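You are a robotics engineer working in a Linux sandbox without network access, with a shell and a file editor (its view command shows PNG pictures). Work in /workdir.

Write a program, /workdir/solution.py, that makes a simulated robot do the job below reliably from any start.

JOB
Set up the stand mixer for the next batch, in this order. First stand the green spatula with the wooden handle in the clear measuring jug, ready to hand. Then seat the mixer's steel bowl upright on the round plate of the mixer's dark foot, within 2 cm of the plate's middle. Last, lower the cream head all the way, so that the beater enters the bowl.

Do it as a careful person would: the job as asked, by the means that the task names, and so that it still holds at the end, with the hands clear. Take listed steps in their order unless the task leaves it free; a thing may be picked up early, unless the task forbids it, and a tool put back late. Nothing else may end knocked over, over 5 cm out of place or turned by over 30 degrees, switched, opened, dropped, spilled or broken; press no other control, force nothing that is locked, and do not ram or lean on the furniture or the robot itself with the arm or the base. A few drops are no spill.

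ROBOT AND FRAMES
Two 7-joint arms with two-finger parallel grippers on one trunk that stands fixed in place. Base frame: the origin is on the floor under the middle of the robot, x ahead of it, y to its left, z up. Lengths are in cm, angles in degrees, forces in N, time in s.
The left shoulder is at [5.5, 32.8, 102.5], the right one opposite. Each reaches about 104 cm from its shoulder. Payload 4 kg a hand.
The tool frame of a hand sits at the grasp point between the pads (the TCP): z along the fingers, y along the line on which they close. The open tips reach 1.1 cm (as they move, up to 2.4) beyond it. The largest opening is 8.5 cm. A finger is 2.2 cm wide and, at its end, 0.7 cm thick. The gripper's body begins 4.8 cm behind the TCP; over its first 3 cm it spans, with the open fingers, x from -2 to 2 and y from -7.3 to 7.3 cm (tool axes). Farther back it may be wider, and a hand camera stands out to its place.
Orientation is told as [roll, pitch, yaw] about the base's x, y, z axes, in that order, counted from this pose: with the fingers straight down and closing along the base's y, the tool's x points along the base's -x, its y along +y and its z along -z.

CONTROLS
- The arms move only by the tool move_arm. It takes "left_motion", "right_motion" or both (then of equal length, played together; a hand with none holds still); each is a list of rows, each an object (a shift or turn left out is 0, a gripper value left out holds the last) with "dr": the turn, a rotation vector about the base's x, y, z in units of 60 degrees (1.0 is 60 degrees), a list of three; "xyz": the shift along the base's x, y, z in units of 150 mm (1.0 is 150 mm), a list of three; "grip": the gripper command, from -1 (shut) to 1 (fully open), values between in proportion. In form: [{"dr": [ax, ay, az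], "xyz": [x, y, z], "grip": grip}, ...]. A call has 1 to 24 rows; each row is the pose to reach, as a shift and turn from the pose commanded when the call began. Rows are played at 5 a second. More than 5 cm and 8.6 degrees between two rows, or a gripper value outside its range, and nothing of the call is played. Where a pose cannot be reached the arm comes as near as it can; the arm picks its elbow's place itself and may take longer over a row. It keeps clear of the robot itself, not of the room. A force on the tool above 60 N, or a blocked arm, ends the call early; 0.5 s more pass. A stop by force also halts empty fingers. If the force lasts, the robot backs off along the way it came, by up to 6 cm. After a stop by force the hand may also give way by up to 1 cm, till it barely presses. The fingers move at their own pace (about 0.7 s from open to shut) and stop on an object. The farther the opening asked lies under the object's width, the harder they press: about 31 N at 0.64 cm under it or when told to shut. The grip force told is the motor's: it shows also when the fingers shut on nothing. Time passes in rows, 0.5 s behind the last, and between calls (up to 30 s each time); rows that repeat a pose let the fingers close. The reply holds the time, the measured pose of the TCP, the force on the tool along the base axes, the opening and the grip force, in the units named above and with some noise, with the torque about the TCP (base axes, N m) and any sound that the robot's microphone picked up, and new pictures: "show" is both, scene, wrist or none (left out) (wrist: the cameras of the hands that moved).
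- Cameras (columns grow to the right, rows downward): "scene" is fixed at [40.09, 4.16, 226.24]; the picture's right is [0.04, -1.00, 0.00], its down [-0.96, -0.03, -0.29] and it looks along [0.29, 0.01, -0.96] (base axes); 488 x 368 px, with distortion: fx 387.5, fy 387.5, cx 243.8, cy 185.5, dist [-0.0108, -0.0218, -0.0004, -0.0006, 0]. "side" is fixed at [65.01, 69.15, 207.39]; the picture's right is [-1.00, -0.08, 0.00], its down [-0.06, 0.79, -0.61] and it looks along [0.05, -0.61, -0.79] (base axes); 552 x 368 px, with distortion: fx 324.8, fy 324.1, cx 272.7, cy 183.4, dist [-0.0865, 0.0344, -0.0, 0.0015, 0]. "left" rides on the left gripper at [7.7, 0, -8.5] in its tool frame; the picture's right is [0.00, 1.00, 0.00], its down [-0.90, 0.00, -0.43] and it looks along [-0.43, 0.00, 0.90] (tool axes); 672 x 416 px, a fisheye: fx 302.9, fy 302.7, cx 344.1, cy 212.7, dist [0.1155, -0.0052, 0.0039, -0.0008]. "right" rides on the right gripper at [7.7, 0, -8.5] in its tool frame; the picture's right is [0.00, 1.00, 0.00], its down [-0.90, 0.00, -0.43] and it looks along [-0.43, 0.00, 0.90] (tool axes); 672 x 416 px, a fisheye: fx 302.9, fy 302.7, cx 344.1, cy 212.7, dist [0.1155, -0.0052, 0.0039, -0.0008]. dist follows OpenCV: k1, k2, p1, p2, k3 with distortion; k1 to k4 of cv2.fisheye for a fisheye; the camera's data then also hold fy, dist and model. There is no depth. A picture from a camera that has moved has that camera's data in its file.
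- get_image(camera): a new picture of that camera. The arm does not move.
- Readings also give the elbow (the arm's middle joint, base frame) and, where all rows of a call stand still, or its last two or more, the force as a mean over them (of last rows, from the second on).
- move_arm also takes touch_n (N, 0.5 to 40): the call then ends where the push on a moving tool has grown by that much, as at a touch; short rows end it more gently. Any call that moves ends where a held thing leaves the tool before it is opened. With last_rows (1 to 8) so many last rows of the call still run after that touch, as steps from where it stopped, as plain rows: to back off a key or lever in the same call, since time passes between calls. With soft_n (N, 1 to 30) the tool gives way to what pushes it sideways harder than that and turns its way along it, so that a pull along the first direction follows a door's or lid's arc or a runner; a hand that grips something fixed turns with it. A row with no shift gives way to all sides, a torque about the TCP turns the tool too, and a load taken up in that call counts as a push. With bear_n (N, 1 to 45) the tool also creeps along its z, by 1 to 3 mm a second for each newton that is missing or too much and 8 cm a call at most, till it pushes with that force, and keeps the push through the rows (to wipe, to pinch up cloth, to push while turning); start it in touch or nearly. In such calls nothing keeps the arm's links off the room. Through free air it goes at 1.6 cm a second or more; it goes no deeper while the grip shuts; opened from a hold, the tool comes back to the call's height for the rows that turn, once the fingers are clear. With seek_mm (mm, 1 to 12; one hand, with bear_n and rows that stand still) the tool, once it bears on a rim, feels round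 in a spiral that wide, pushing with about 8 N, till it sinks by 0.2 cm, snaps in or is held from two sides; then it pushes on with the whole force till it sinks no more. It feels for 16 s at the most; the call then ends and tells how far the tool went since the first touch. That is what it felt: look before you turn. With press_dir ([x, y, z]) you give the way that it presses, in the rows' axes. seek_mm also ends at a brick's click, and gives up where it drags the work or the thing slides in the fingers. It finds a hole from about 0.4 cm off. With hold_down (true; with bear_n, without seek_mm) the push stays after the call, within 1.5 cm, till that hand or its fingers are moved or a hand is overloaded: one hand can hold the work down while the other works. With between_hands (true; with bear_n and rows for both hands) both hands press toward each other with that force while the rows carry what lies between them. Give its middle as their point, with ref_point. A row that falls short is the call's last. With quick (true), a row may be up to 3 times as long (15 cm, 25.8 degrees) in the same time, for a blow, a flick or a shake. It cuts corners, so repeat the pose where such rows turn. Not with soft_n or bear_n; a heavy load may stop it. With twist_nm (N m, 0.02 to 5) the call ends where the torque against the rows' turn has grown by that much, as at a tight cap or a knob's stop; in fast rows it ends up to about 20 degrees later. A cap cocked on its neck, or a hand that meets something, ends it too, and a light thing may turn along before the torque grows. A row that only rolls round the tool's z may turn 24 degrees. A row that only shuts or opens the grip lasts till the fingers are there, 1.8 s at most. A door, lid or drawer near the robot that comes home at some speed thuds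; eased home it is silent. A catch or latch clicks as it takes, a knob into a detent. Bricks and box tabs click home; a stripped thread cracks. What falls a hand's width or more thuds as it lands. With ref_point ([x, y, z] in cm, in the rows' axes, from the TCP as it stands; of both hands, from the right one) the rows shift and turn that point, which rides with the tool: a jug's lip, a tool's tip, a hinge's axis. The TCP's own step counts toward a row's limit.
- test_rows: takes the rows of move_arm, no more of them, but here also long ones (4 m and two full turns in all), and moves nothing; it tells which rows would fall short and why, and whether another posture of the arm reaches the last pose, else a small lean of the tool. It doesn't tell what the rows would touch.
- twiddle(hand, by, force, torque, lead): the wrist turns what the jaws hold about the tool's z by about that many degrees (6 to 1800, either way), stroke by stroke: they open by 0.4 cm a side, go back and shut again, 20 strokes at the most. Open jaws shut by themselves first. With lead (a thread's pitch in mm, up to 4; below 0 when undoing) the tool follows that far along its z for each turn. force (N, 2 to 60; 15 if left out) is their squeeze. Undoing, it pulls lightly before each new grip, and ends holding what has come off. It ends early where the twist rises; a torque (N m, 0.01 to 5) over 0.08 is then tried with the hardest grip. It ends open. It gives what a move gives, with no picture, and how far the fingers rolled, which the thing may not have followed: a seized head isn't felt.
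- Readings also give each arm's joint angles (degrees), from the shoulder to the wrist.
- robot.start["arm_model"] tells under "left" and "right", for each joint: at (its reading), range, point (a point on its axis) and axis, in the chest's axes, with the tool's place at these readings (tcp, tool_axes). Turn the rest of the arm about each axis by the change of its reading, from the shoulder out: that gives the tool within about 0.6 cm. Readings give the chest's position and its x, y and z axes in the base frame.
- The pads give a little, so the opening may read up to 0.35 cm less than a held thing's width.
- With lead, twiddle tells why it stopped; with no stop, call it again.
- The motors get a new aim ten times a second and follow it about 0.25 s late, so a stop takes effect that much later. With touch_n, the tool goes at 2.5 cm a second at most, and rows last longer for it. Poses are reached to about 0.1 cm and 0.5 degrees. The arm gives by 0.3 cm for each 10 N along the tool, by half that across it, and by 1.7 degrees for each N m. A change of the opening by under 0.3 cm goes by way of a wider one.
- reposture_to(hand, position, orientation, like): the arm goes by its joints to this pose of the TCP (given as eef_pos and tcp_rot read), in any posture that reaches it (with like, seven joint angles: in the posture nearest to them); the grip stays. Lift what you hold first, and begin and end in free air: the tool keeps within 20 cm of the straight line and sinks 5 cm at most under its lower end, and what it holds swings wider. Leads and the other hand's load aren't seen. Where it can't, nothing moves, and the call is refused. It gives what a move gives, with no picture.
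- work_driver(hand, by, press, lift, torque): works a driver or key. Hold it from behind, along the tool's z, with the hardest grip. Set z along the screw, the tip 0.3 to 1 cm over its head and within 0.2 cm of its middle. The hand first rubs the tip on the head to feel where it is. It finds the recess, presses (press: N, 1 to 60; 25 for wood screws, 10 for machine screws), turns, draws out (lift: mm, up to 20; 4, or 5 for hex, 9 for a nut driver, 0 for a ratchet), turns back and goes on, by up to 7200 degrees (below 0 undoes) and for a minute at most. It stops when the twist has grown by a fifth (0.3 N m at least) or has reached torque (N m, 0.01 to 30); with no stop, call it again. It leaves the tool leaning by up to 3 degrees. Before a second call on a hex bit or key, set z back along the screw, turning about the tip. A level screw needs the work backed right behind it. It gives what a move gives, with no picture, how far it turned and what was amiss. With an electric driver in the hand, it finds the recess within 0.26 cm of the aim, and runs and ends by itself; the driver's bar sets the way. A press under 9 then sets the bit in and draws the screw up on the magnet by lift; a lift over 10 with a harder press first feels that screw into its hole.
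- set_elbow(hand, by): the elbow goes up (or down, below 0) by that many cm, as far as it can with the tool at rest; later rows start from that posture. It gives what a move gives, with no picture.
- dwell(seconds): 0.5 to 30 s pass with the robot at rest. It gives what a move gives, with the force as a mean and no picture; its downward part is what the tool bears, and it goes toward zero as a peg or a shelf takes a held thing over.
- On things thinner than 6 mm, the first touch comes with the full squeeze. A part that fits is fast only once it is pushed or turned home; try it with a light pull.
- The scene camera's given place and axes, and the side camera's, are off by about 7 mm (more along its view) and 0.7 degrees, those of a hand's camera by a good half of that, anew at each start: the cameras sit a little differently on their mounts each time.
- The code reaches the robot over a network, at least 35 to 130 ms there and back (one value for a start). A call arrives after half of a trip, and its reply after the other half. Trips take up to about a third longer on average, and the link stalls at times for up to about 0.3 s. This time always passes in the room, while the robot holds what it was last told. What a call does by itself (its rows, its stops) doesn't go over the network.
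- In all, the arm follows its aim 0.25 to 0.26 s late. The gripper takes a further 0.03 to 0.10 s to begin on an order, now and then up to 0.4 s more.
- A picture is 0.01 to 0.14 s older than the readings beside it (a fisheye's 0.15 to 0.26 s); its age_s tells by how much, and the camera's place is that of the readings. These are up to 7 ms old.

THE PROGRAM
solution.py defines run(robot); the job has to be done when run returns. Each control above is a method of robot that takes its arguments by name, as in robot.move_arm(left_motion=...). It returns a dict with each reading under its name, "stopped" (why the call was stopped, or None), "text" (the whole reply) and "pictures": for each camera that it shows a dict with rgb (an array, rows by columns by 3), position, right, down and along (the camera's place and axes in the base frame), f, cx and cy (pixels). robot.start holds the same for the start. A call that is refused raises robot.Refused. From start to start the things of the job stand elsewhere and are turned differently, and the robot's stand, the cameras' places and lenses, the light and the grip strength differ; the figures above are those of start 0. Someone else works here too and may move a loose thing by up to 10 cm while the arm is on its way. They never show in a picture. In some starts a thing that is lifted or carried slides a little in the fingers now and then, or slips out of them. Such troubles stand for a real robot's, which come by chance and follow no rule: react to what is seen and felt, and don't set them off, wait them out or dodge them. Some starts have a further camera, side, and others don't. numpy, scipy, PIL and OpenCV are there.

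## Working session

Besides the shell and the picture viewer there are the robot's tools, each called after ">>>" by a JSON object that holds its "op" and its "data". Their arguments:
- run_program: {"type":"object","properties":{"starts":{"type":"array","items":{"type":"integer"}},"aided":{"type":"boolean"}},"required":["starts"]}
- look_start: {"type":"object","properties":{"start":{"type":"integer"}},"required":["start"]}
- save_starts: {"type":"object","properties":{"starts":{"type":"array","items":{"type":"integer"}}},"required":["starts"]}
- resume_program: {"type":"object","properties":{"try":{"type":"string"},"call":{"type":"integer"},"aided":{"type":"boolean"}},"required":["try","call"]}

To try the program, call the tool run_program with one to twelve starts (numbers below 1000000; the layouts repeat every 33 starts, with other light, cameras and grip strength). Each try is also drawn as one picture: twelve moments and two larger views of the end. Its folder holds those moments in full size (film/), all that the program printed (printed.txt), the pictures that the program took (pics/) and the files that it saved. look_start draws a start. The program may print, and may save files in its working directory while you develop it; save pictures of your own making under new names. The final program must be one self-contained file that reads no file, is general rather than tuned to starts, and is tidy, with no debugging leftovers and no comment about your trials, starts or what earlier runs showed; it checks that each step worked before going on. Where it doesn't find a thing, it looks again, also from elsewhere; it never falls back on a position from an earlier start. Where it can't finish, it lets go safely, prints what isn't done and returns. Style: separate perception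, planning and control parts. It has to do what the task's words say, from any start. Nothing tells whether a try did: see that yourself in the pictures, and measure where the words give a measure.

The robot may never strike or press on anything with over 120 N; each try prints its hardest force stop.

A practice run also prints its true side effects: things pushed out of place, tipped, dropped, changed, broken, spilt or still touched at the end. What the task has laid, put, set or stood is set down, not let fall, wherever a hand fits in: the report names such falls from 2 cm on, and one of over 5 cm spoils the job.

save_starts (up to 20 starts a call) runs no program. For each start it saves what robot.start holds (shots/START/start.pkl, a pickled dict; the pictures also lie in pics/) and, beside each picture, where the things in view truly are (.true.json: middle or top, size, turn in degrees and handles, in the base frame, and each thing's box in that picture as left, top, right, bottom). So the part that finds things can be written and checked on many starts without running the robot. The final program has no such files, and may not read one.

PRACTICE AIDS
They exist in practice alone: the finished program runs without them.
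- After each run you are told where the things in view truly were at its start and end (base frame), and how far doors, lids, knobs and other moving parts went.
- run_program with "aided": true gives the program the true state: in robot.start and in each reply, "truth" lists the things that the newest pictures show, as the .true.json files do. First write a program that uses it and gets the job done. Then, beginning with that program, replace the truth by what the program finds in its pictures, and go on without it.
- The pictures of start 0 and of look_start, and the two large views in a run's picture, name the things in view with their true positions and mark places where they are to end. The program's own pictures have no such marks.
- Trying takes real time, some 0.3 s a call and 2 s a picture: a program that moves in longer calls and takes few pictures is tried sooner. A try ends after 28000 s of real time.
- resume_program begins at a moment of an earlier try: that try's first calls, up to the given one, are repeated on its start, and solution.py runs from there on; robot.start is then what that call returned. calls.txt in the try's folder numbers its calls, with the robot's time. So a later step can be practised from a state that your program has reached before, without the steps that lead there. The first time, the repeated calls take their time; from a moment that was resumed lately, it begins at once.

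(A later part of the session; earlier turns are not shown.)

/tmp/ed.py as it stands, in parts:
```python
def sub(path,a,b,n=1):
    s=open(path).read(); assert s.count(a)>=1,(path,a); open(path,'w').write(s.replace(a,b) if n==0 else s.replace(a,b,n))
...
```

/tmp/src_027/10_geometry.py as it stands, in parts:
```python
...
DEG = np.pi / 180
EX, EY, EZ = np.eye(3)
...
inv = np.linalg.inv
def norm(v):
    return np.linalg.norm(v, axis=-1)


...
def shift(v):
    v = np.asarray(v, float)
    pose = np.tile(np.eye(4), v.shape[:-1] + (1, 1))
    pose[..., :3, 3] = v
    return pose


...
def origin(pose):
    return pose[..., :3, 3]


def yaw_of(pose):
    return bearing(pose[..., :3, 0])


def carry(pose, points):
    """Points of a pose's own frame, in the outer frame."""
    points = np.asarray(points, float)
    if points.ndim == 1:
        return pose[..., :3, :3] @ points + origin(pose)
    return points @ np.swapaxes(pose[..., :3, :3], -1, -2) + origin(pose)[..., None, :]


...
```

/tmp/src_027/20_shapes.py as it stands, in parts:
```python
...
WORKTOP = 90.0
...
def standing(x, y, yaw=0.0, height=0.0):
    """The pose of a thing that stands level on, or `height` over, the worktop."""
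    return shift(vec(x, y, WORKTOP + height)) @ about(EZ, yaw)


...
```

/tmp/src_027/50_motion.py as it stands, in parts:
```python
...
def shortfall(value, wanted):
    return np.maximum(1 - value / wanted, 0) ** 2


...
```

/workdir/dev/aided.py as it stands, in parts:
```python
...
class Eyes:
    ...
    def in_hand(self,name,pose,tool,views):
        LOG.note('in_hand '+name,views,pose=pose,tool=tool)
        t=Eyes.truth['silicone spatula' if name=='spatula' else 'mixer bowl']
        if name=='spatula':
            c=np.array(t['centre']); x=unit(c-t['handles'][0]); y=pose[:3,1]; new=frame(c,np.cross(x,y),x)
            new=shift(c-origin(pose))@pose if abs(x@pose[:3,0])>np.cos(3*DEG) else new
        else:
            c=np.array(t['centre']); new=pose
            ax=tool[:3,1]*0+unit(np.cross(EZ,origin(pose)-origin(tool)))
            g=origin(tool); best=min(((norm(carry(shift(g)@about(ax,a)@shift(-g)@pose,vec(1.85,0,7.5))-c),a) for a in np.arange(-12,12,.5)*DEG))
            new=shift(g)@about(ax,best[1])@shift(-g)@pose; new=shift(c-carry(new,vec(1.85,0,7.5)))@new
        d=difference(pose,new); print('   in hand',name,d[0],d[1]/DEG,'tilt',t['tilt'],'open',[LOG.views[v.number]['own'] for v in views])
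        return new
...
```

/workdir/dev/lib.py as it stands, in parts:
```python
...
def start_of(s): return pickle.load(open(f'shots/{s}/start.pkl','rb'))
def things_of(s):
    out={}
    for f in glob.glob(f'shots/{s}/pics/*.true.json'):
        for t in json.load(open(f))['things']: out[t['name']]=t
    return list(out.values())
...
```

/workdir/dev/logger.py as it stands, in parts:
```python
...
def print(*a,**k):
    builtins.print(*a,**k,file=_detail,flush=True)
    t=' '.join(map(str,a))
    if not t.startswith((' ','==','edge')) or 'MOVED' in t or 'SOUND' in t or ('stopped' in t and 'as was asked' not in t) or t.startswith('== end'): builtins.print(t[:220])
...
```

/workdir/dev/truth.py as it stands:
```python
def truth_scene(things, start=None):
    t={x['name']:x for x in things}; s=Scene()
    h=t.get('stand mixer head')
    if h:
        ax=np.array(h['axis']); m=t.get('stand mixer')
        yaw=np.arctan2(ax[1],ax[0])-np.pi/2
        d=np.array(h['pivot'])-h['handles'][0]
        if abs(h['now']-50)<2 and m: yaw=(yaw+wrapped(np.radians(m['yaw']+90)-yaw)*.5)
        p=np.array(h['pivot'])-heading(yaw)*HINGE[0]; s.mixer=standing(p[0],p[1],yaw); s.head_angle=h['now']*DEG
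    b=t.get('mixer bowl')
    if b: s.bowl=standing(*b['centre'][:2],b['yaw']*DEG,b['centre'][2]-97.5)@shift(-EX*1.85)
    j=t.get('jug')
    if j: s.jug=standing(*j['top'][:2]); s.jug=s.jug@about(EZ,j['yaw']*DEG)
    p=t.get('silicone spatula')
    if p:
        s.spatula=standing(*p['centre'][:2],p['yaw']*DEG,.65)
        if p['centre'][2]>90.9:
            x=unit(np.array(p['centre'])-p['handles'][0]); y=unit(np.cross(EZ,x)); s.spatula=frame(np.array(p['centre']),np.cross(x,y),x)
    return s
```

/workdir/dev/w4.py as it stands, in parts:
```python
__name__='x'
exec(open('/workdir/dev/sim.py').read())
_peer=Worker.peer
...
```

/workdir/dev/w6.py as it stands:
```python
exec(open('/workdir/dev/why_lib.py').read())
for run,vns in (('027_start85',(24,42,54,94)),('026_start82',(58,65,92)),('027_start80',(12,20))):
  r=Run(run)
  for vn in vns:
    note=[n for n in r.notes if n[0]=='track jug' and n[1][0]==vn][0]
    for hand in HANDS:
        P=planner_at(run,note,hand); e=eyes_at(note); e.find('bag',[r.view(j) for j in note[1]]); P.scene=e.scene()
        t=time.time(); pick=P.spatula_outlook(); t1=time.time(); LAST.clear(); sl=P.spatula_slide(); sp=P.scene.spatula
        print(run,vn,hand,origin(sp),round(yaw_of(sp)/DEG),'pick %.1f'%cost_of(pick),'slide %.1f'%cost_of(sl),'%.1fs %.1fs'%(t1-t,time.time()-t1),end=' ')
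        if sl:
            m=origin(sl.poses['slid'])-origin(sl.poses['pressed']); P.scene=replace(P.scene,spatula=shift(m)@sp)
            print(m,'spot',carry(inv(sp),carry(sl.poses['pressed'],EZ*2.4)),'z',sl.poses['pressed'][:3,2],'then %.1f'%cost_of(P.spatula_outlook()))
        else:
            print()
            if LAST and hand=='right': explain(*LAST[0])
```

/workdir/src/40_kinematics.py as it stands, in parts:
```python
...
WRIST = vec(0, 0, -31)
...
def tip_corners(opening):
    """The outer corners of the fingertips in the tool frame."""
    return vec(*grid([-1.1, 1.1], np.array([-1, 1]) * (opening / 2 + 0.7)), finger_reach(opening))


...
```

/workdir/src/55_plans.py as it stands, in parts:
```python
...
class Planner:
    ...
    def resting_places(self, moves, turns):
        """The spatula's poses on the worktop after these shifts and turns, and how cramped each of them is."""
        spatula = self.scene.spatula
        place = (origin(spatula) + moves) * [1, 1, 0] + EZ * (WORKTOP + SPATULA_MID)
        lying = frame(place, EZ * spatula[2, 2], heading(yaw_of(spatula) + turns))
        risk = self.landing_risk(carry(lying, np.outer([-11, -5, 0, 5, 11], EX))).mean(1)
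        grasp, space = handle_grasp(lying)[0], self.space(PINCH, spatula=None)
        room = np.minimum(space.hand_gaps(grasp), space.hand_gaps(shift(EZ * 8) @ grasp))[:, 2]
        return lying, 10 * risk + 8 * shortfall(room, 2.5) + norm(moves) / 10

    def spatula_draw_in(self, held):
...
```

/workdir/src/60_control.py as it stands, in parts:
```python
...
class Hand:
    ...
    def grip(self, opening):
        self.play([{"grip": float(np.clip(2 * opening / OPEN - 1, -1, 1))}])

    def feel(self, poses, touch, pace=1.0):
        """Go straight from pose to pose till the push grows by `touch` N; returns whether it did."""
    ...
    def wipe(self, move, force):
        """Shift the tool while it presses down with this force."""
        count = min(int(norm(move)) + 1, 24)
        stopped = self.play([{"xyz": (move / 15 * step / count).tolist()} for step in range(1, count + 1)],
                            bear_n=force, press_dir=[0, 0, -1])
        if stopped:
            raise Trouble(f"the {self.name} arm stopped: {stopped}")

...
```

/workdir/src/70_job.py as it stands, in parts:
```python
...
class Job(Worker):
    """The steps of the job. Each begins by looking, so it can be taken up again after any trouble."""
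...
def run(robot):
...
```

```bash
cd /workdir; python3 - <<'E'
exec(open('/tmp/ed.py').read())
P='src/55_plans.py'
sub(P,'''        return lying, 10 * risk + 8 * shortfall(room, 2.5) + norm(moves) / 10
''','''        stretch = norm(carry(grasp, WRIST)[:, None] + EZ * 8 - self.shoulders).min(1)
        return lying, 10 * risk + 8 * shortfall(room, 2.5) + 10 * shortfall(80 - stretch, 14) + norm(moves) / 10
''')
s=open('dev/sim.py').read()
s=s.replace('''    def hop(s,q,splits=2):''','''    def wipe(s,move,force):
        s.feel([shift(move)@s.tool],None); W.sc.spatula=shift(move*.9)@W.sc.spatula; print('# slid',move[:2],end=' ')
    def hop(s,q,splits=2):''')
s=s.replace('''                if s.op==1.1:''','''                if s.op==0 and touch==2 and k>1 and carry(s.tool,tip_corners(0))[:,2].min()<WORKTOP+1.1: return True
                if s.op==1.1:''')
s=s.replace("if o==0:\n","if o==0 and s.q is not None:\n")
s=s.replace("if name=='bowl': print('# %s tilt","""if name=='spatula':
        r=inv(self.hold.held); t,ro=np.arctan2(r[0,2],-r[2,2])/DEG,np.arcsin(r[2,1])/DEG
        if abs(t-10)>12 or abs(ro)>3: print('# odd grip %.0f %.0f'%(t,ro),end=' ')
    if name=='bowl': print('# %s tilt""")
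s=s.replace("ATTEMPTS=6","ATTEMPTS=8")
open('dev/sim.py','w').write(s)
E
OMP_NUM_THREADS=1 python3 dev/w6.py | cut -c1-170
cat > dev/w8.py <<'E'
"""spatula dropped anywhere near the jug; only the spatula step"""
__name__='x'
exec(open('/workdir/dev/sim.py').read())
Job.seat_bowl=Job.lower_head=lambda s:None
for seed in map(int,sys.argv[1:]):
    s=seed%23; robot=R(); robot.start=start_of(s); W.sc=truth_scene(things_of(s)); W.sc.edge,W.sc.bag=room(s)
    W.rng=np.random.default_rng(seed); W.hold=None; W.steps=W.hops=0; W.sag=None; W.slip=W.mover=None; W.hang=0
    while True:
        new=standing(*(origin(W.sc.jug)[:2]+W.rng.normal(size=2)*13),W.rng.uniform(0,7),.65)
        if clear_of(W.sc,'spatula',new): break
    W.sc.spatula=new
    t=time.time(); print('# seed',seed,'jug',origin(W.sc.jug)[:2].round(),'at',origin(new)[:2].round(),round(yaw_of(new)/DEG),end=' '); run(robot); print('#  hops',W.hops,'%.0fs'%(time.time()-t))
E
cat > dev/w8.sh <<'E'
export OMP_NUM_THREADS=1; cd /workdir; (python3 dev/w8.py $(seq $1 2 $2) > /tmp/a.txt 2>&1 & python3 dev/w8.py $(seq $(($1+1)) 2 $2) > /tmp/b.txt 2>&1; wait); cat /tmp/a.txt /tmp/b.txt | sed "s/Trouble: the spatula had to be slid out of a tight spot./S/; s/Trouble: the spatula can't be stood in the jug with this grip./ASIDE/; s/Trouble: neither hand can get at the spatula./NONE/; s/# back spatula straight [0-9.]*//" | tr '\n' ' ' | sed 's/# seed/\nseed/g; s/# //g' | cut -c1-220
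E
bash dev/w8.sh 0 59
```

```text
027_start85 24 left [ 84.03 -45.79  92.5 ] 130 pick inf slide inf 0.0s 0.1s 
027_start85 24 right [ 84.03 -45.79  92.5 ] 130 pick inf slide 20.5 0.1s 0.7s [-18.   3.   0.] spot [ 1.24 -1.    1.12] z [ 0.41  0.41 -0.82] then 11.4
027_start85 42 left [ 84.38 -45.61  91.61] 130 pick inf slide inf 0.0s 0.1s 
027_start85 42 right [ 84.38 -45.61  91.61] 130 pick inf slide 20.7 0.0s 0.7s [-18.   3.   0.] spot [ 0.98 -0.58  0.84] z [ 0.41  0.41 -0.82] then 12.4
027_start85 54 left [ 84.78 -45.29  90.78] 128 pick inf slide inf 0.0s 0.1s 
027_start85 54 right [ 84.78 -45.29  90.78] 128 pick inf slide 19.0 0.0s 0.8s [-18.   3.   0.] spot [ 1.09 -0.7   1.34] z [ 0.54  0.54 -0.64] then 20.0
027_start85 94 left [ 86.63 -41.75  90.77] 145 pick inf slide inf 0.0s 0.1s 
027_start85 94 right [ 86.63 -41.75  90.77] 145 pick inf slide 28.9 0.0s 0.6s [-21.   0.   0.] spot [ 0.92 -0.43  1.02] z [ 0.54  0.54 -0.64] then 21.0
026_start82 58 left [ 58.56 -28.1   90.69] 96 pick 38.8 slide 16.0 0.4s 0.4s [-3. 15.  0.] spot [ 7.27 -0.59  0.84] z [ 0.24 -0.24 -0.94] then 36.9
026_start82 58 right [ 58.56 -28.1   90.69] 96 pick 37.7 slide 8.8 0.5s 0.5s [  0. -15.   0.] spot [ 8.23 -0.88  0.81] z [ 0.34 -0.   -0.94] then 10.6
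026_start82 65 left [ 58.99 -28.04  90.71] 101 pick 38.3 slide 16.1 0.4s 0.3s [-3. 15.  0.] spot [ 7.22 -0.52  0.84] z [ 0.24 -0.24 -0.94] then 37.4
026_start82 65 right [ 58.99 -28.04  90.71] 101 pick 37.9 slide 8.7 0.5s 0.3s [  0. -18.   0.] spot [ 8.15 -0.9   0.81] z [ 0.34 -0.   -0.94] then 10.2
026_start82 92 left [ 60.91 -29.57  90.71] 92 pick 44.9 slide 18.2 0.3s 0.3s [-6. 12.  0.] spot [ 7.16 -0.35  0.81] z [ 0.24 -0.24 -0.94] then 36.1
026_start82 92 right [ 60.91 -29.57  90.71] 92 pick 39.0 slide 10.2 0.4s 0.5s [  0. -21.   0.] spot [ 7.97 -0.89  1.12] z [ 0.57 -0.   -0.82] then 9.5
027_start80 12 left [57.52 -0.91 90.77] 95 pick 34.9 slide 17.2 0.5s 0.3s [3. 6. 0.] spot [ 8.  -0.   0.5] z [-0. -0. -1.] then 17.2
027_start80 12 right [57.52 -0.91 90.77] 95 pick 34.2 slide 19.1 0.5s 0.3s [3. 3. 0.] spot [ 8.6  -0.72  0.84] z [ 0.24  0.24 -0.94] then 14.8
027_start80 20 left [60.54  7.76 90.66] 74 pick 14.1 slide 7.8 1.0s 0.6s [ 6. 21.  0.] spot [ 7.31 -0.59  0.81] z [ 0.24 -0.24 -0.94] then 12.8
027_start80 20 right [60.54  7.76 90.66] 74 pick 13.4 slide inf 1.4s 0.0s 

seed 0 jug [ 80. -26.] at [ 81. -33.] 6 slid [-9. -3.] S  hops 50 6s 
seed 2 jug [ 86. -24.] at [ 81. -34.] 170 slid [-18.  -3.] S  hops 45 7s 
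seed 4 jug [ 72. -32.] at [ 68. -44.] -77 slid [ -9. -12.] S  hops 40 8s 
seed 6 jug [100. -27.] at [ 88. -22.] 19   go failed right ['carry_on', 'stand_spatula', 'lower_spatula'] plan 5.5 Trouble: the right arm can't get to where it is needed.  hops 49 11s 
seed 8 jug [ 94. -28.] at [ 72. -46.] 128 slid [-9. 15.] S  hops 46 7s 
seed 10 jug [ 41. -88.] at [ 28. -66.] 142 slid [3. 3.] S  hops 30 9s 
seed 12 jug [ 72. -34.] at [ 63. -51.] -1  hops 36 6s 
seed 14 jug [ 61. -29.] at [ 70. -42.] -78 slid [  0. -18.] S  hops 43 9s 
seed 16 jug [ 72. -38.] at [ 65. -30.] 38  hops 36 6s 
seed 18 jug [ 94. -26.] at [ 90. -18.] -169 slid [-21.   0.] S slid [ -6. -18.] S  hops 60 10s 
seed 20 jug [ 88. -31.] at [ 76. -43.] -82 slid [-9.  3.] S  hops 35 9s 
seed 22 jug [ 70. -34.] at [ 52. -50.] 36  hops 37 6s 
seed 24 jug [ 81. -22.] at [ 98. -17.] -129 NONE NONE NONE NONE NONE NONE NONE NONE Not done: stand the spatula in the jug; seat the bowl on the plate; lower the head  hops 20 3s 
seed 26 jug [ 77. -31.] at [ 52. -70.] 27  hops 37 5s 
seed 28 jug [ 99. -26.] at [ 84. -25.] -53 slid [-12.  -3.] S  hops 44 6s 
seed 30 jug [ 58. -28.] at [ 45. -10.] 160 slid [3. 6.] S  hops 40 10s 
seed 32 jug [ 92. -36.] at [104. -26.] 151 NONE slid [-21.   3.] S slid [-21.   0.] S odd grip -0 -8  hops 67 15s 
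seed 34 jug [ 88. -32.] at [ 94. -24.] -44 slid [-3.  0.] S odd grip 21 16   go failed right ['carry_on', 'stand_spatula', 'lower_spatula'] plan 3.3 Trouble: the right arm can't get to where it is needed.   go failed rig
seed 36 jug [ 79. -24.] at [ 81. -15.] 164 slid [-21.   3.] S slid [ -6. -21.] S  hops 49 9s 
seed 38 jug [ 90. -35.] at [ 86. -24.] -174 slid [-21.   3.] S slid [-3.  0.] S  hops 49 8s 
seed 40 jug [ 86. -30.] at [ 72. -44.] 18  hops 45 4s 
seed 42 jug [ 83. -31.] at [ 72. -20.] 12  hops 36 5s 
seed 44 jug [ 91. -22.] at [ 94. -32.] 1 slid [-21.  -3.] S  hops 40 5s 
seed 46 jug [ 80. -26.] at [ 87. -22.] -50 odd grip 35 -8   go failed right ['carry_on', 'stand_spatula', 'lower_spatula'] plan 3.2 Trouble: the right arm can't get to where it is needed.   go failed right ['carry_on', '
seed 48 jug [ 86. -24.] at [104. -22.] -14 NONE NONE NONE NONE NONE NONE NONE NONE Not done: stand the spatula in the jug; seat the bowl on the plate; lower the head  hops 22 2s 
seed 50 jug [ 72. -32.] at [ 79. -39.] -140 slid [-21. -21.] S  hops 37 7s 
seed 52 jug [100. -27.] at [ 89. -24.] -152 slid [-21. -12.] S slid [-3.  0.] S odd grip -0 16  hops 45 7s 
seed 54 jug [ 94. -28.] at [ 78. -21.] -87 slid [-15.  -6.] S  hops 47 7s 
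seed 56 jug [ 41. -88.] at [ 30. -84.] 33 slid [-3.  9.] S  hops 32 7s 
seed 58 jug [ 72. -34.] at [ 64. -33.] 97 slid [  0. -12.] S  hops 52 7s 
seed 1 jug [ 81. -22.] at [ 71. -25.] -59  hops 37 5s 
seed 3 jug [ 77. -31.] at [ 69. -37.] 174 slid [-12. -12.] S  hops 38 8s 
seed 5 jug [ 99. -26.] at [ 77. -27.] -162 slid [-12.  -9.] S slid [-3. 12.] S  hops 47 8s 
seed 7 jug [ 58. -28.] at [ 46. -34.] -10  hops 43 5s 
seed 9 jug [ 92. -36.] at [ 82. -33.] -118 slid [-15.  -6.] S  hops 41 7s 
seed 11 jug [ 88. -32.] at [ 86. -23.] 33 slid [-15.   0.] S  hops 53 8s 
seed 13 jug [ 79. -24.] at [102. -24.] 5 NONE NONE NONE NONE NONE NONE NONE NONE Not done: stand the spatula in the jug; seat the bowl on the plate; lower the head  hops 20 3s 
seed 15 jug [ 90. -35.] at [ 72. -47.] -131 slid [-9.  3.] S  hops 42 7s 
seed 17 jug [ 86. -30.] at [ 70. -55.] 155 slid [-6. 15.] S  hops 42 6s 
seed 19 jug [ 83. -31.] at [ 73. -55.] -101 slid [-6.  0.] S  hops 37 8s 
seed 21 jug [ 91. -22.] at [ 81. -36.] 24  hops 43 4s 
seed 23 jug [ 80. -26.] at [ 91. -22.] 140 NONE slid [-3.  3.] S NONE NONE NONE NONE NONE NONE Not done: stand the spatula in the jug; seat the bowl on the plate; lower the head  hops 31 3s 
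seed 25 jug [ 86. -24.] at [ 56. -24.] 77  hops 38 6s 
seed 27 jug [ 72. -32.] at [ 56. -39.] 73  hops 41 6s 
seed 29 jug [100. -27.] at [ 78. -56.] -107 slid [-9.  9.] S  hops 40 5s 
seed 31 jug [ 94. -28.] at [ 82. -18.] 16  hops 37 3s 
seed 33 jug [ 41. -88.] at [ 28. -81.] -144 slid [-3.  6.] S  hops 27 8s 
seed 35 jug [ 72. -34.] at [ 57. -24.] 15  hops 50 10s 
seed 37 jug [ 61. -29.] at [ 73. -35.] 28 slid [ -3. -15.] S  hops 40 10s 
seed 39 jug [ 72. -38.] at [ 61. -53.] -43  hops 32 6s 
seed 41 jug [ 94. -26.] at [ 78. -35.] -15  hops 51 7s 
seed 43 jug [ 88. -31.] at [ 91. -22.] 8 slid [-21.   3.] S  hops 41 7s 
seed 45 jug [ 70. -34.] at [ 64. -42.] -54 slid [ -3. -15.] S  hops 41 10s 
seed 47 jug [ 81. -22.] at [ 55. -40.] 129  hops 32 7s 
seed 49 jug [ 77. -31.] at [ 57. -29.] 5  hops 38 5s 
seed 51 jug [ 99. -26.] at [ 84. -30.] -43 slid [-12.   3.] S  hops 40 5s 
seed 53 jug [ 58. -28.] at [ 45. -42.] -93 slid [ 21. -15.] S  hops 33 9s 
seed 55 jug [ 92. -36.] at [ 74. -22.] -156 slid [-9. -9.] S  hops 43 7s 
seed 57 jug [ 88. -32.] at [ 92. -26.] -23 slid [-9.  6.] S   go failed right ['carry_on', 'stand_spatula', 'lower_spatula'] plan 3.4 Trouble: the right arm can't get to where it is needed.   go failed right ['carry_on',
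seed 59 jug [ 79. -24.] at [ 77. -39.] 42   go failed right ['carry_on', 'stand_spatula', 'lower_spatula'] plan 3.0 Trouble: the right arm can't get to where it is needed.   go failed right ['carry_on', 'stand_spatula', 
```

```bash
cd /workdir; ls; wc -l src/*.py; cat dev/build.sh; ls runs | tail -30
```

```text
data
dev
pics
runs
shots
solution.py
src
start0
   127 src/10_geometry.py
    75 src/20_shapes.py
   112 src/30_models.py
   270 src/32_view.py
   271 src/34_search.py
   173 src/36_eyes.py
   264 src/40_kinematics.py
   159 src/50_motion.py
   325 src/55_plans.py
   128 src/60_control.py
   500 src/70_job.py
  2404 total
#!/bin/bash
cd /workdir
case $1 in
 log) (cat src/*.py dev/truth.py dev/logger.py; echo "NO_SIDE=False"; cat dev/watch.py) > solution.py;;
 noside) (cat src/*.py dev/truth.py dev/logger.py; echo "NO_SIDE=True"; cat dev/watch.py) > solution.py;;
 *) cat src/*.py > solution.py;;
esac
[ -n "$2" ] && cat $2 >> solution.py
python3 -c "import ast;ast.parse(open('solution.py').read())" && wc -l solution.py
024_start47
025_start34
025_start40
025_start43
025_start78
026_start66
026_start68
026_start70
026_start71
026_start73
026_start74
026_start75
026_start77
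026_start79
026_start81
026_start82
026_start83
027_start111
027_start115
027_start67
027_start69
027_start72
027_start76
027_start80
027_start84
027_start85
027_start86
027_start87
027_start88
028_start88
```

```bash
cd /workdir; cat src/70_job.py
```

```text
# ======================================================================================
# The job
# ======================================================================================

WIDTHS = {"spatula": (0.9, 3.0), "bowl": (0.15, 2.4)}       # openings at which a hand holds the thing
SEAT_TOLERANCE = 1.7
HEAD_TOLERANCE = 1.5 * DEG
BOWL_STAGE = 9      # how far the bowl is carried between two looks
CRAMPED = 20        # the cost of a grip on the spatula from which a better place for it is sought
PATIENCE = 4
ATTEMPTS = 25


@dataclass
class Hold:
    """A thing in a hand."""
    hand: Hand
    name: str
    held: np.ndarray        # its pose in the tool frame
    gripped: np.ndarray     # the same when the fingers closed on it
    posture: np.ndarray     # the arm's posture then
    home: np.ndarray        # a pose in which it can be set down

    @property
    def pose(self):
        return self.hand.tool @ self.held

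    @property
    def sunk(self):
        """How far it has slid down its own z axis in the fingers."""
        return inv(self.held)[2, 3] - inv(self.gripped)[2, 3]

    @property
    def firm(self):
        least, most = WIDTHS[self.name]
        return least < self.hand.opening < most


class Worker:
    """Moving, looking and holding: what the steps of the job are made of."""

    def __init__(self, robot):
        self.rig, self.eyes = Rig(robot), Eyes()
        self.hold = None
        self.focus = self.eyes.focus(self.rig.first_views())
        self.parked = set()
        self.dead_ends = {name: [] for name in HANDS}
        self.poor_views = []
        self.jug_berth = JUG_HANDLE

    @property
    def scene(self):
        scene = replace(self.eyes.scene(), jug_berth=self.jug_berth)
        return replace(scene, **{self.hold.name: self.hold.pose}) if self.hold else scene

    # ---- getting about

    def planner(self, hand, reserved=None):
        """A planner for this hand; it keeps clear of what the other is to do by the `reserved` plan."""
        other = self.rig.other(hand)
        coming = [other.arm.balls(q, PINCH) + [0, 0, 0, 3] for q in reserved.postures[::4]] if reserved else []
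        return Planner(hand.arm, hand.posture, self.scene, self.rig.shoulders, np.vstack([other.balls] + coming),
                       self.dead_ends[hand.name])

    def travel(self, hand, posture):
        """Take the arm through free air to a posture; returns whether there was a way."""
        planner, hold = self.planner(hand), self.hold
        if hold and hold.hand is hand:
            space = planner.space(hand.opening, placed(hold.held, LOADS[hold.name]), **{hold.name: None})
            route = plan_route(space, hand.posture, posture, planner.landing_risk)
        else:
            route = plan_route(planner.space(hand.opening), hand.posture, posture)
        if route is None:
            self.dead_ends[hand.name].append(posture)
            return False
        self.parked.discard(hand.name)
        hand.travel(route)
        return True

    def go(self, hand, planning, reserved=None):
        """Take the hand to the first pose of the plan that `planning` makes with its planner."""
        for _ in range(3):
            plan = planning(self.planner(hand, reserved))
            if plan and self.travel(hand, plan.postures[0]):
                return
        raise Trouble(f"the {hand.name} arm can't get to where it is needed")

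    def park(self, *hands):
        """Take the hands out of the way, to where their cameras see the workplace."""
        for hand in hands:
            if hand.name not in self.parked:
                self.go(hand, lambda planner: planner.overview(self.focus))
                self.parked.add(hand.name)

    def costs(self, planning):
        return [cost_of(planning(self.planner(hand))) for hand in self.rig.hands]

    def best_hand(self, name, costs):
        if np.isinf(min(costs)):
            self.make_room()
            raise Trouble(f"neither hand can get at the {name}")
        return self.rig.hands[np.argmin(costs)]

    def make_room(self):
        """For want of any other way, the next try may go nearer to the jug."""
        self.jug_berth = max(self.jug_berth - 1.7, JUG_RADIUS + 1)

    def home_in(self, hand, planning, observe):
        """Look and correct the hand's pose above its work till nothing changes any more; returns the plan."""
        corrected = False
        for _ in range(8):
            observe()
            plan = planning(self.planner(hand), stay=True)
            if plan is None:
                self.go(hand, planning)
                corrected = False
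                continue
            move, rotvec = difference(hand.tool, plan.poses["above"])
            hand.glide([plan.poses["above"]])
            if corrected and norm(move) < 0.6 and norm(rotvec) < 4 * DEG:
                return plan
            corrected = True
        raise Trouble("what is seen keeps changing")

    # ---- looking

    def look(self, *hands, fixed=False):
        if self.hold:
            self.eyes.put(self.hold.name, self.hold.pose)
        return self.rig.look(*hands, fixed=fixed)

    def track(self, name, views):
        if not self.eyes.track(name, views):
            raise Trouble(f"the {name} doesn't show where it is expected")

    def locate(self, *names):
        """Make sure where these things are, looking from more and more places if need be."""
        free = [hand for hand in self.rig.hands if not (self.hold and self.hold.hand is hand)]
        views = []
        for aside in (0, -35, 35):
            target = self.focus + heading(bearing(self.focus) + np.pi / 2) * aside
            for hand in free:
                if aside:
                    self.go(hand, lambda planner: planner.overview(target, -aside / 4))
                else:
                    self.park(hand)
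            views += self.look(*free, fixed=not aside)
            names = [name for name in names if not self.eyes.find(name, views)]
            if not names:
                return views
        raise Trouble(f"the {' and the '.join(names)} can't be found")

    def peer(self, hand, name, target, distance, elevation, reserved=None):
        """New views, with this hand's camera near the target and away from where it has seen poorly."""
        self.go(hand, lambda planner: planner.close_view(name, target, distance, elevation, self.poor_views), reserved)
        return self.look(*self.rig.hands, fixed=True)

    def nearer_hand(self, place):
        return min(self.rig.hands, key=lambda hand: apart(hand.arm.shoulder, place))

    # ---- holding

    @staticmethod
    def reach_around(hand, name, plan):
        if abs(plan.opening - hand.opening) > 0.4:
            hand.grip(plan.opening)
        touched = hand.feel([plan.poses["grasp"]], touch=4)
        if touched and norm(origin(hand.tool) - origin(plan.poses["grasp"])) > 0.6:
            hand.glide([plan.poses["above"]], touch=None)
            raise Trouble(f"the fingers met something on their way to the {name}")

    def pick_up(self, hand, name, planning):
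        self.park(self.rig.other(hand))
        hand.grip(PINCH)
        self.go(hand, planning)
        plan = self.home_in(hand, planning, lambda: self.track(name, self.look(hand)))
        place = origin(getattr(self.scene, name))
        self.reach_around(hand, name, plan)
        if not self.eyes.track(name, self.look(hand)) or apart(origin(getattr(self.scene, name)), place) > 1:
            hand.feel([plan.poses["above"]], touch=5)
            raise Trouble(f"the {name} is no longer where it was")
        hand.grip(0)
        pose = getattr(self.scene, name)
        held = inv(hand.tool) @ pose
        self.hold = Hold(hand, name, held, held, hand.posture, righted(pose) if name == "bowl" else pose)
        self.check_grip()
        hand.glide([shift(EZ * (2.5 if name == "bowl" else SPATULA_LIFT)) @ hand.tool], touch=20)

    def check_grip(self, views=None):
        """Make sure that the thing is still in the fingers and, given views, see how it lies there."""
        hold = self.hold
        if not hold.firm:
            raise Trouble(f"the {hold.name} isn't in the fingers")
        if views:
            pose = self.eyes.in_hand(hold.name, hold.pose, hold.hand.tool, views)
            if pose is None:
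                if hold.name == "bowl":     # the worst is taken to be so
                    hold.held = inv(hold.hand.tool) @ slipped(hold.pose, hold.hand.tool, -EZ * 3, -EX * HANGING / DEG)
                self.put_down(f"it doesn't show how the {hold.name} lies in the fingers")
            hold.held = inv(hold.hand.tool) @ pose

    def let_go(self, opening=PINCH, clear=None):
        hold, self.hold = self.hold, None
        self.eyes.put(hold.name, hold.pose)
        hold.hand.grip(opening)
        hold.hand.glide([shift(EZ * 2.5) @ hold.hand.tool @ shift(-EZ * 5) if clear is None else clear])

    def take_back(self):
        """Bring the held thing back over its home, if there is a way; best along a straight line."""
        hold, hand = self.hold, self.hold.hand
        plan = self.planner(hand).put_back(hold, stay=True)
        if plan:
            hand.glide([plan.poses["over"]], touch=None, pace=0.5)
            return
        rise = WORKTOP + 2 - underside(hold.pose, LOADS[hold.name])
        if rise > 1.5:
            hand.feel([shift(EZ * rise) @ hand.tool], touch=20)
        for _ in range(3):
            plan = self.planner(hand).put_back(hold)
            if plan is None or self.travel(hand, plan.postures[0]):
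                return

    def put_down(self, why):
        """Set the held thing down where it is safe, to be picked up anew."""
        hold = self.hold
        if hold.name != "bowl" or leans(hold.pose) or off_centre(hold.pose, self.scene.mixer) > NEAR_PLATE:
            self.take_back()
        drop = underside(hold.pose, LOADS[hold.name]) - WORKTOP + 3
        hold.hand.feel([shift(-EZ * drop) @ hold.hand.tool], touch=4)
        self.let_go()
        raise Trouble(why)

    def recover(self):
        """A hand that has lost its load, or missed it, opens and draws back."""
        if self.hold and not self.hold.firm:
            hand, pose = self.hold.hand, self.hold.pose
            self.eyes.put(self.hold.name, standing(*origin(pose)[:2], yaw_of(pose)))
            self.hold = None
            hand.grip(PINCH)
            hand.feel([shift(EZ * 2.5) @ hand.tool @ shift(-EZ * 5)], touch=5)


class Job(Worker):
    """The steps of the job. Each begins by looking, so it can be taken up again after any trouble."""

    def __init__(self, robot):
        super().__init__(robot)
        self.steps = {"find the things": self.survey,
                      "stand the spatula in the jug": self.stand_spatula,
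                      "seat the bowl on the plate": self.seat_bowl,
                      "lower the head": self.lower_head}
        self.done = set()
        self.slides = 0     # of the spatula, since the last try at gripping it

    def carry_on(self):
        self.recover()
        for step in self.steps.values():
            if step not in self.done:
                step()
                self.done.add(step)
                self.jug_berth = JUG_HANDLE

    def give_up(self):
        with suppress(Trouble):
            self.recover()
            if self.hold:
                self.put_down("")
        for hand in self.rig.hands:
            with suppress(Trouble):
                self.park(hand)
        print("Not done:", "; ".join(task for task, step in self.steps.items() if step not in self.done))

    def survey(self):
        views = self.locate("mixer", "bowl")
        self.focus = origin(self.scene.mixer) + EZ * 10
        self.eyes.map_room(views)
        self.find_jug(views)

    def find_jug(self, far_views):
        """The clear jug shows well only from near and above, so each likely place gets a close look."""
        for place in self.eyes.jug_places(far_views):
            hand = self.rig.other(self.hold.hand) if self.hold else self.nearer_hand(place)
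            if not self.hold:
                self.park(self.rig.other(hand))
            if self.eyes.spot_jug(self.peer(hand, "jug", place + EZ * 4, 34, 65 * DEG), place):
                return
        raise Trouble("the jug can't be found")

    # ---- spatula

    def spatula_stands(self):
        views = self.locate("spatula")
        self.eyes.track("jug", views)
        self.eyes.find("bag", views)
        return stands_in(self.scene.spatula, self.scene.jug)

    def stand_spatula(self):
        if not self.hold:
            if self.spatula_stands():
                return
            self.take_spatula()
        self.lower_spatula(self.hold.hand, self.rig.other(self.hold.hand))
        if not self.spatula_stands():
            raise Trouble("the spatula doesn't stand in the jug")

    def take_spatula(self):
        costs = self.costs(Planner.spatula_outlook)
        if min(costs) > CRAMPED and self.slides < 2:
            self.slides += 1
            self.slide_spatula()
        self.slides = 0
        hand = self.best_hand("spatula", costs)
        self.pick_up(hand, "spatula", Planner.spatula_pick)
        self.check_grip(self.look(hand))

    def slide_spatula(self):
        """Slide the spatula to where it can be gripped better, if there is such a place and a way."""
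        costs = self.costs(Planner.spatula_slide)
        if np.isinf(min(costs)):
            return
        hand = self.best_hand("spatula", costs)
        self.park(self.rig.other(hand))
        hand.grip(0)
        self.go(hand, Planner.spatula_slide)
        plan = self.home_in(hand, Planner.spatula_slide, lambda: self.track("spatula", self.look(hand, fixed=True)))
        pressed = plan.poses["pressed"]
        if not hand.feel([shift(-EZ * 0.8) @ pressed], touch=2) or norm(origin(hand.tool) - origin(pressed)) > 1.2:
            hand.glide([plan.poses["above"]], touch=None)
            raise Trouble("the fingertips don't come to rest on the spatula")
        move = origin(plan.poses["slid"]) - origin(pressed)
        hand.wipe(move, force=4)
        self.eyes.put("spatula", shift(move) @ self.scene.spatula)
        hand.glide([plan.poses["clear"]], touch=None)
        raise Trouble("the spatula had to be slid out of a tight spot")

    def lay_spatula_aside(self, hand):
        plan = self.planner(hand).spatula_draw_in(self.hold.held)
        if plan:
            hand.glide([plan.poses["aside"]])
            self.hold = replace(self.hold, gripped=self.hold.held, home=plan.poses["down"] @ self.hold.held)
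        self.put_down("the spatula can't be stood in the jug with this grip")

    def watch_jug(self, watcher, reserved):
        for _ in range(3):
            views = self.peer(watcher, "jug", origin(self.scene.jug) + EZ * 7, 42, 65 * DEG, reserved)
            if self.eyes.track("jug", views) or (len(self.poor_views) >= PATIENCE and self.eyes.stays("jug", views)):
                return
            self.poor_views.append(carry(watcher.tool, LENS))
        self.find_jug(self.locate())
        raise Trouble("the jug had to be found anew")

    def jug_stays(self, watcher, views):
        """Whether the jug is still in its place. When view after view is too poor, touch has to tell."""
        if len(self.poor_views) >= PATIENCE or self.eyes.stays("jug", views):
            return True
        self.poor_views.append(carry(watcher.tool, LENS))
        return False

    def lower_spatula(self, hand, watcher):
        """The holding hand can't see the jug under it, so the other one watches."""
        def planning(planner, stay=False):
            return planner.spatula_stand(self.hold.held, stay)

        def observe():
            views = self.look(watcher, hand, fixed=True)
            self.check_grip(views)
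            if not self.jug_stays(watcher, views):
                self.take_back()
                raise Trouble("the jug doesn't show under the spatula")
        plan = self.planner(hand).spatula_carry(self.hold.held) or planning(self.planner(hand))
        if plan is None:
            self.lay_spatula_aside(hand)
        self.watch_jug(watcher, plan)
        plan = self.planner(hand).spatula_carry(self.hold.held)
        if plan:
            hand.glide(plan.stretch("way 0", "above"), touch=None)
        else:
            self.go(hand, planning)
        plan = self.home_in(hand, planning, observe)
        hand.feel([shift(-EZ * 1.5) @ plan.poses["down"]], touch=3)
        short = origin(hand.tool) - origin(plan.poses["down"])
        if short[2] > 1.2 or not self.jug_stays(watcher, self.look(watcher, fixed=True)):
            hand.glide([plan.poses["above"]], touch=None)
            self.take_back()
            raise Trouble("the blade isn't seen and felt to be on the jug's floor")
        offset = shift(short + EZ * 0.15)
        hand.feel([offset @ plan.poses["leant"]], touch=3)
        self.let_go(PINCH + 1.5, offset @ plan.poses["clear"])

    # ---- bowl

    def bowl_is_seated(self):
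        self.locate("mixer", "bowl")
        return is_seated(self.scene.bowl, self.scene.mixer, SEAT_TOLERANCE)

    def take_bowl(self):
        bowl = self.scene.bowl
        if leans(bowl):
            hand = self.best_hand("bowl", self.costs(Planner.bowl_raise))
            self.pick_up(hand, "bowl", Planner.bowl_raise)
            self.put_down("the bowl had tipped and was stood up again")
        if off_centre(bowl, self.scene.mixer) > NEAR_PLATE:
            views = self.peer(self.nearer_hand(origin(bowl)), "bowl", carry(bowl, EZ * BOWL_HEIGHT), 28, 85 * DEG)
            self.track("bowl", views)
            self.eyes.see_bowl_handle(views)
        hand = self.best_hand("bowl", self.costs(Planner.bowl_pick))
        self.pick_up(hand, "bowl", Planner.bowl_pick)

    def seat_bowl(self):
        if not self.hold:
            if self.bowl_is_seated():
                return
            self.take_bowl()
        hand = self.hold.hand
        plan = self.bring_bowl(hand)
        touched = hand.feel([shift(-EZ * 1.5) @ plan.poses["seated"]], touch=4)
        short = origin(hand.tool) - origin(plan.poses["seated"])
        if not touched or short[2] > 1.2:
            hand.glide([plan.poses["over"]], touch=None)
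            raise Trouble("the bowl didn't come to rest on the plate")
        self.let_go()
        self.eyes.track("bowl", self.look(hand))
        if not self.bowl_is_seated():
            raise Trouble("the bowl isn't in the plate's middle")

    def bring_bowl(self, hand):
        """Carry the bowl, stage by stage, to just over the plate's middle; returns the plan for setting it down."""
        righted = False
        for _ in range(14):
            views = self.look(*self.rig.hands, fixed=True)
            self.check_grip(views)
            self.track("mixer", views)
            hold = self.hold
            nearer_home = apart(origin(hold.pose), origin(hold.home)) < off_centre(hold.pose, self.scene.mixer)
            if leans(hold.pose) or (hold.sunk > 1.5 and nearer_home):
                self.put_down("the bowl has slid in the fingers")
            plan = self.planner(hand).bowl_seat(hold.held, righting=0 if righted else 1)
            if plan is None:
                self.make_room()
                self.dead_ends[hand.name].append(hold.posture)
                self.put_down("the bowl can't be brought to the plate with this grip")
            if "way 0" in plan.poses:
                way = plan.stretch("way 0", "way 12")
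                near = apart(origin(np.array(way) @ hold.held), origin(hold.pose)) < BOWL_STAGE
                hand.glide(way[:near.cumprod().sum() + 1], touch=None, pace=0.5)
                continue
            correction = norm(origin(plan.poses["over"]) - origin(hand.tool))
            hand.glide([plan.poses["over"]])
            if righted and correction < 0.5:
                return plan
            righted = True
        raise Trouble("the bowl keeps sliding in the fingers")

    # ---- head

    def lower_head(self):
        self.eyes.see_head(self.locate("mixer"))
        if self.scene.head_angle > HEAD_TOLERANCE:
            self.pull_head(self.best_hand("head", self.costs(Planner.head_pull)))
        self.park(*self.rig.hands)
        self.eyes.see_head(self.look(*self.rig.hands, fixed=True))
        if self.scene.head_angle > HEAD_TOLERANCE:
            raise Trouble("the head isn't all the way down")

    def pull_head(self, hand):
        def observe():
            views = self.look(*self.rig.hands, fixed=True)
            self.track("mixer", views)
            if self.eyes.track("bowl", views) and not is_seated(self.scene.bowl, self.scene.mixer, 2.0):
                self.done.discard(self.seat_bowl)
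                raise Trouble("the bowl has left the plate's middle")
        self.park(self.rig.other(hand))
        hand.grip(NARROW)
        self.go(hand, Planner.head_pull)
        plan = self.home_in(hand, Planner.head_pull, observe)
        self.reach_around(hand, "head's bar", plan)
        try:
            hand.grip(0)
            if not 0.6 < hand.opening < 1.8:
                raise Trouble("the head's bar isn't in the fingers")
            hand.feel(plan.stretch("arc 0", "beyond"), touch=15)
        finally:
            hand.grip(NARROW)
            hand.feel([hand.tool @ shift(-EZ * 8)], touch=10)
            self.eyes.see_head(self.look(*self.rig.hands, fixed=True))


def run(robot):
    job = Job(robot)
    for _ in range(ATTEMPTS):
        try:
            job.carry_on()
        except Trouble as trouble:
            print(f"Trouble: {trouble}.")
        else:
            print("Done: the spatula stands in the jug, the bowl is on the plate and the head is down.")
            return
    job.give_up()
```

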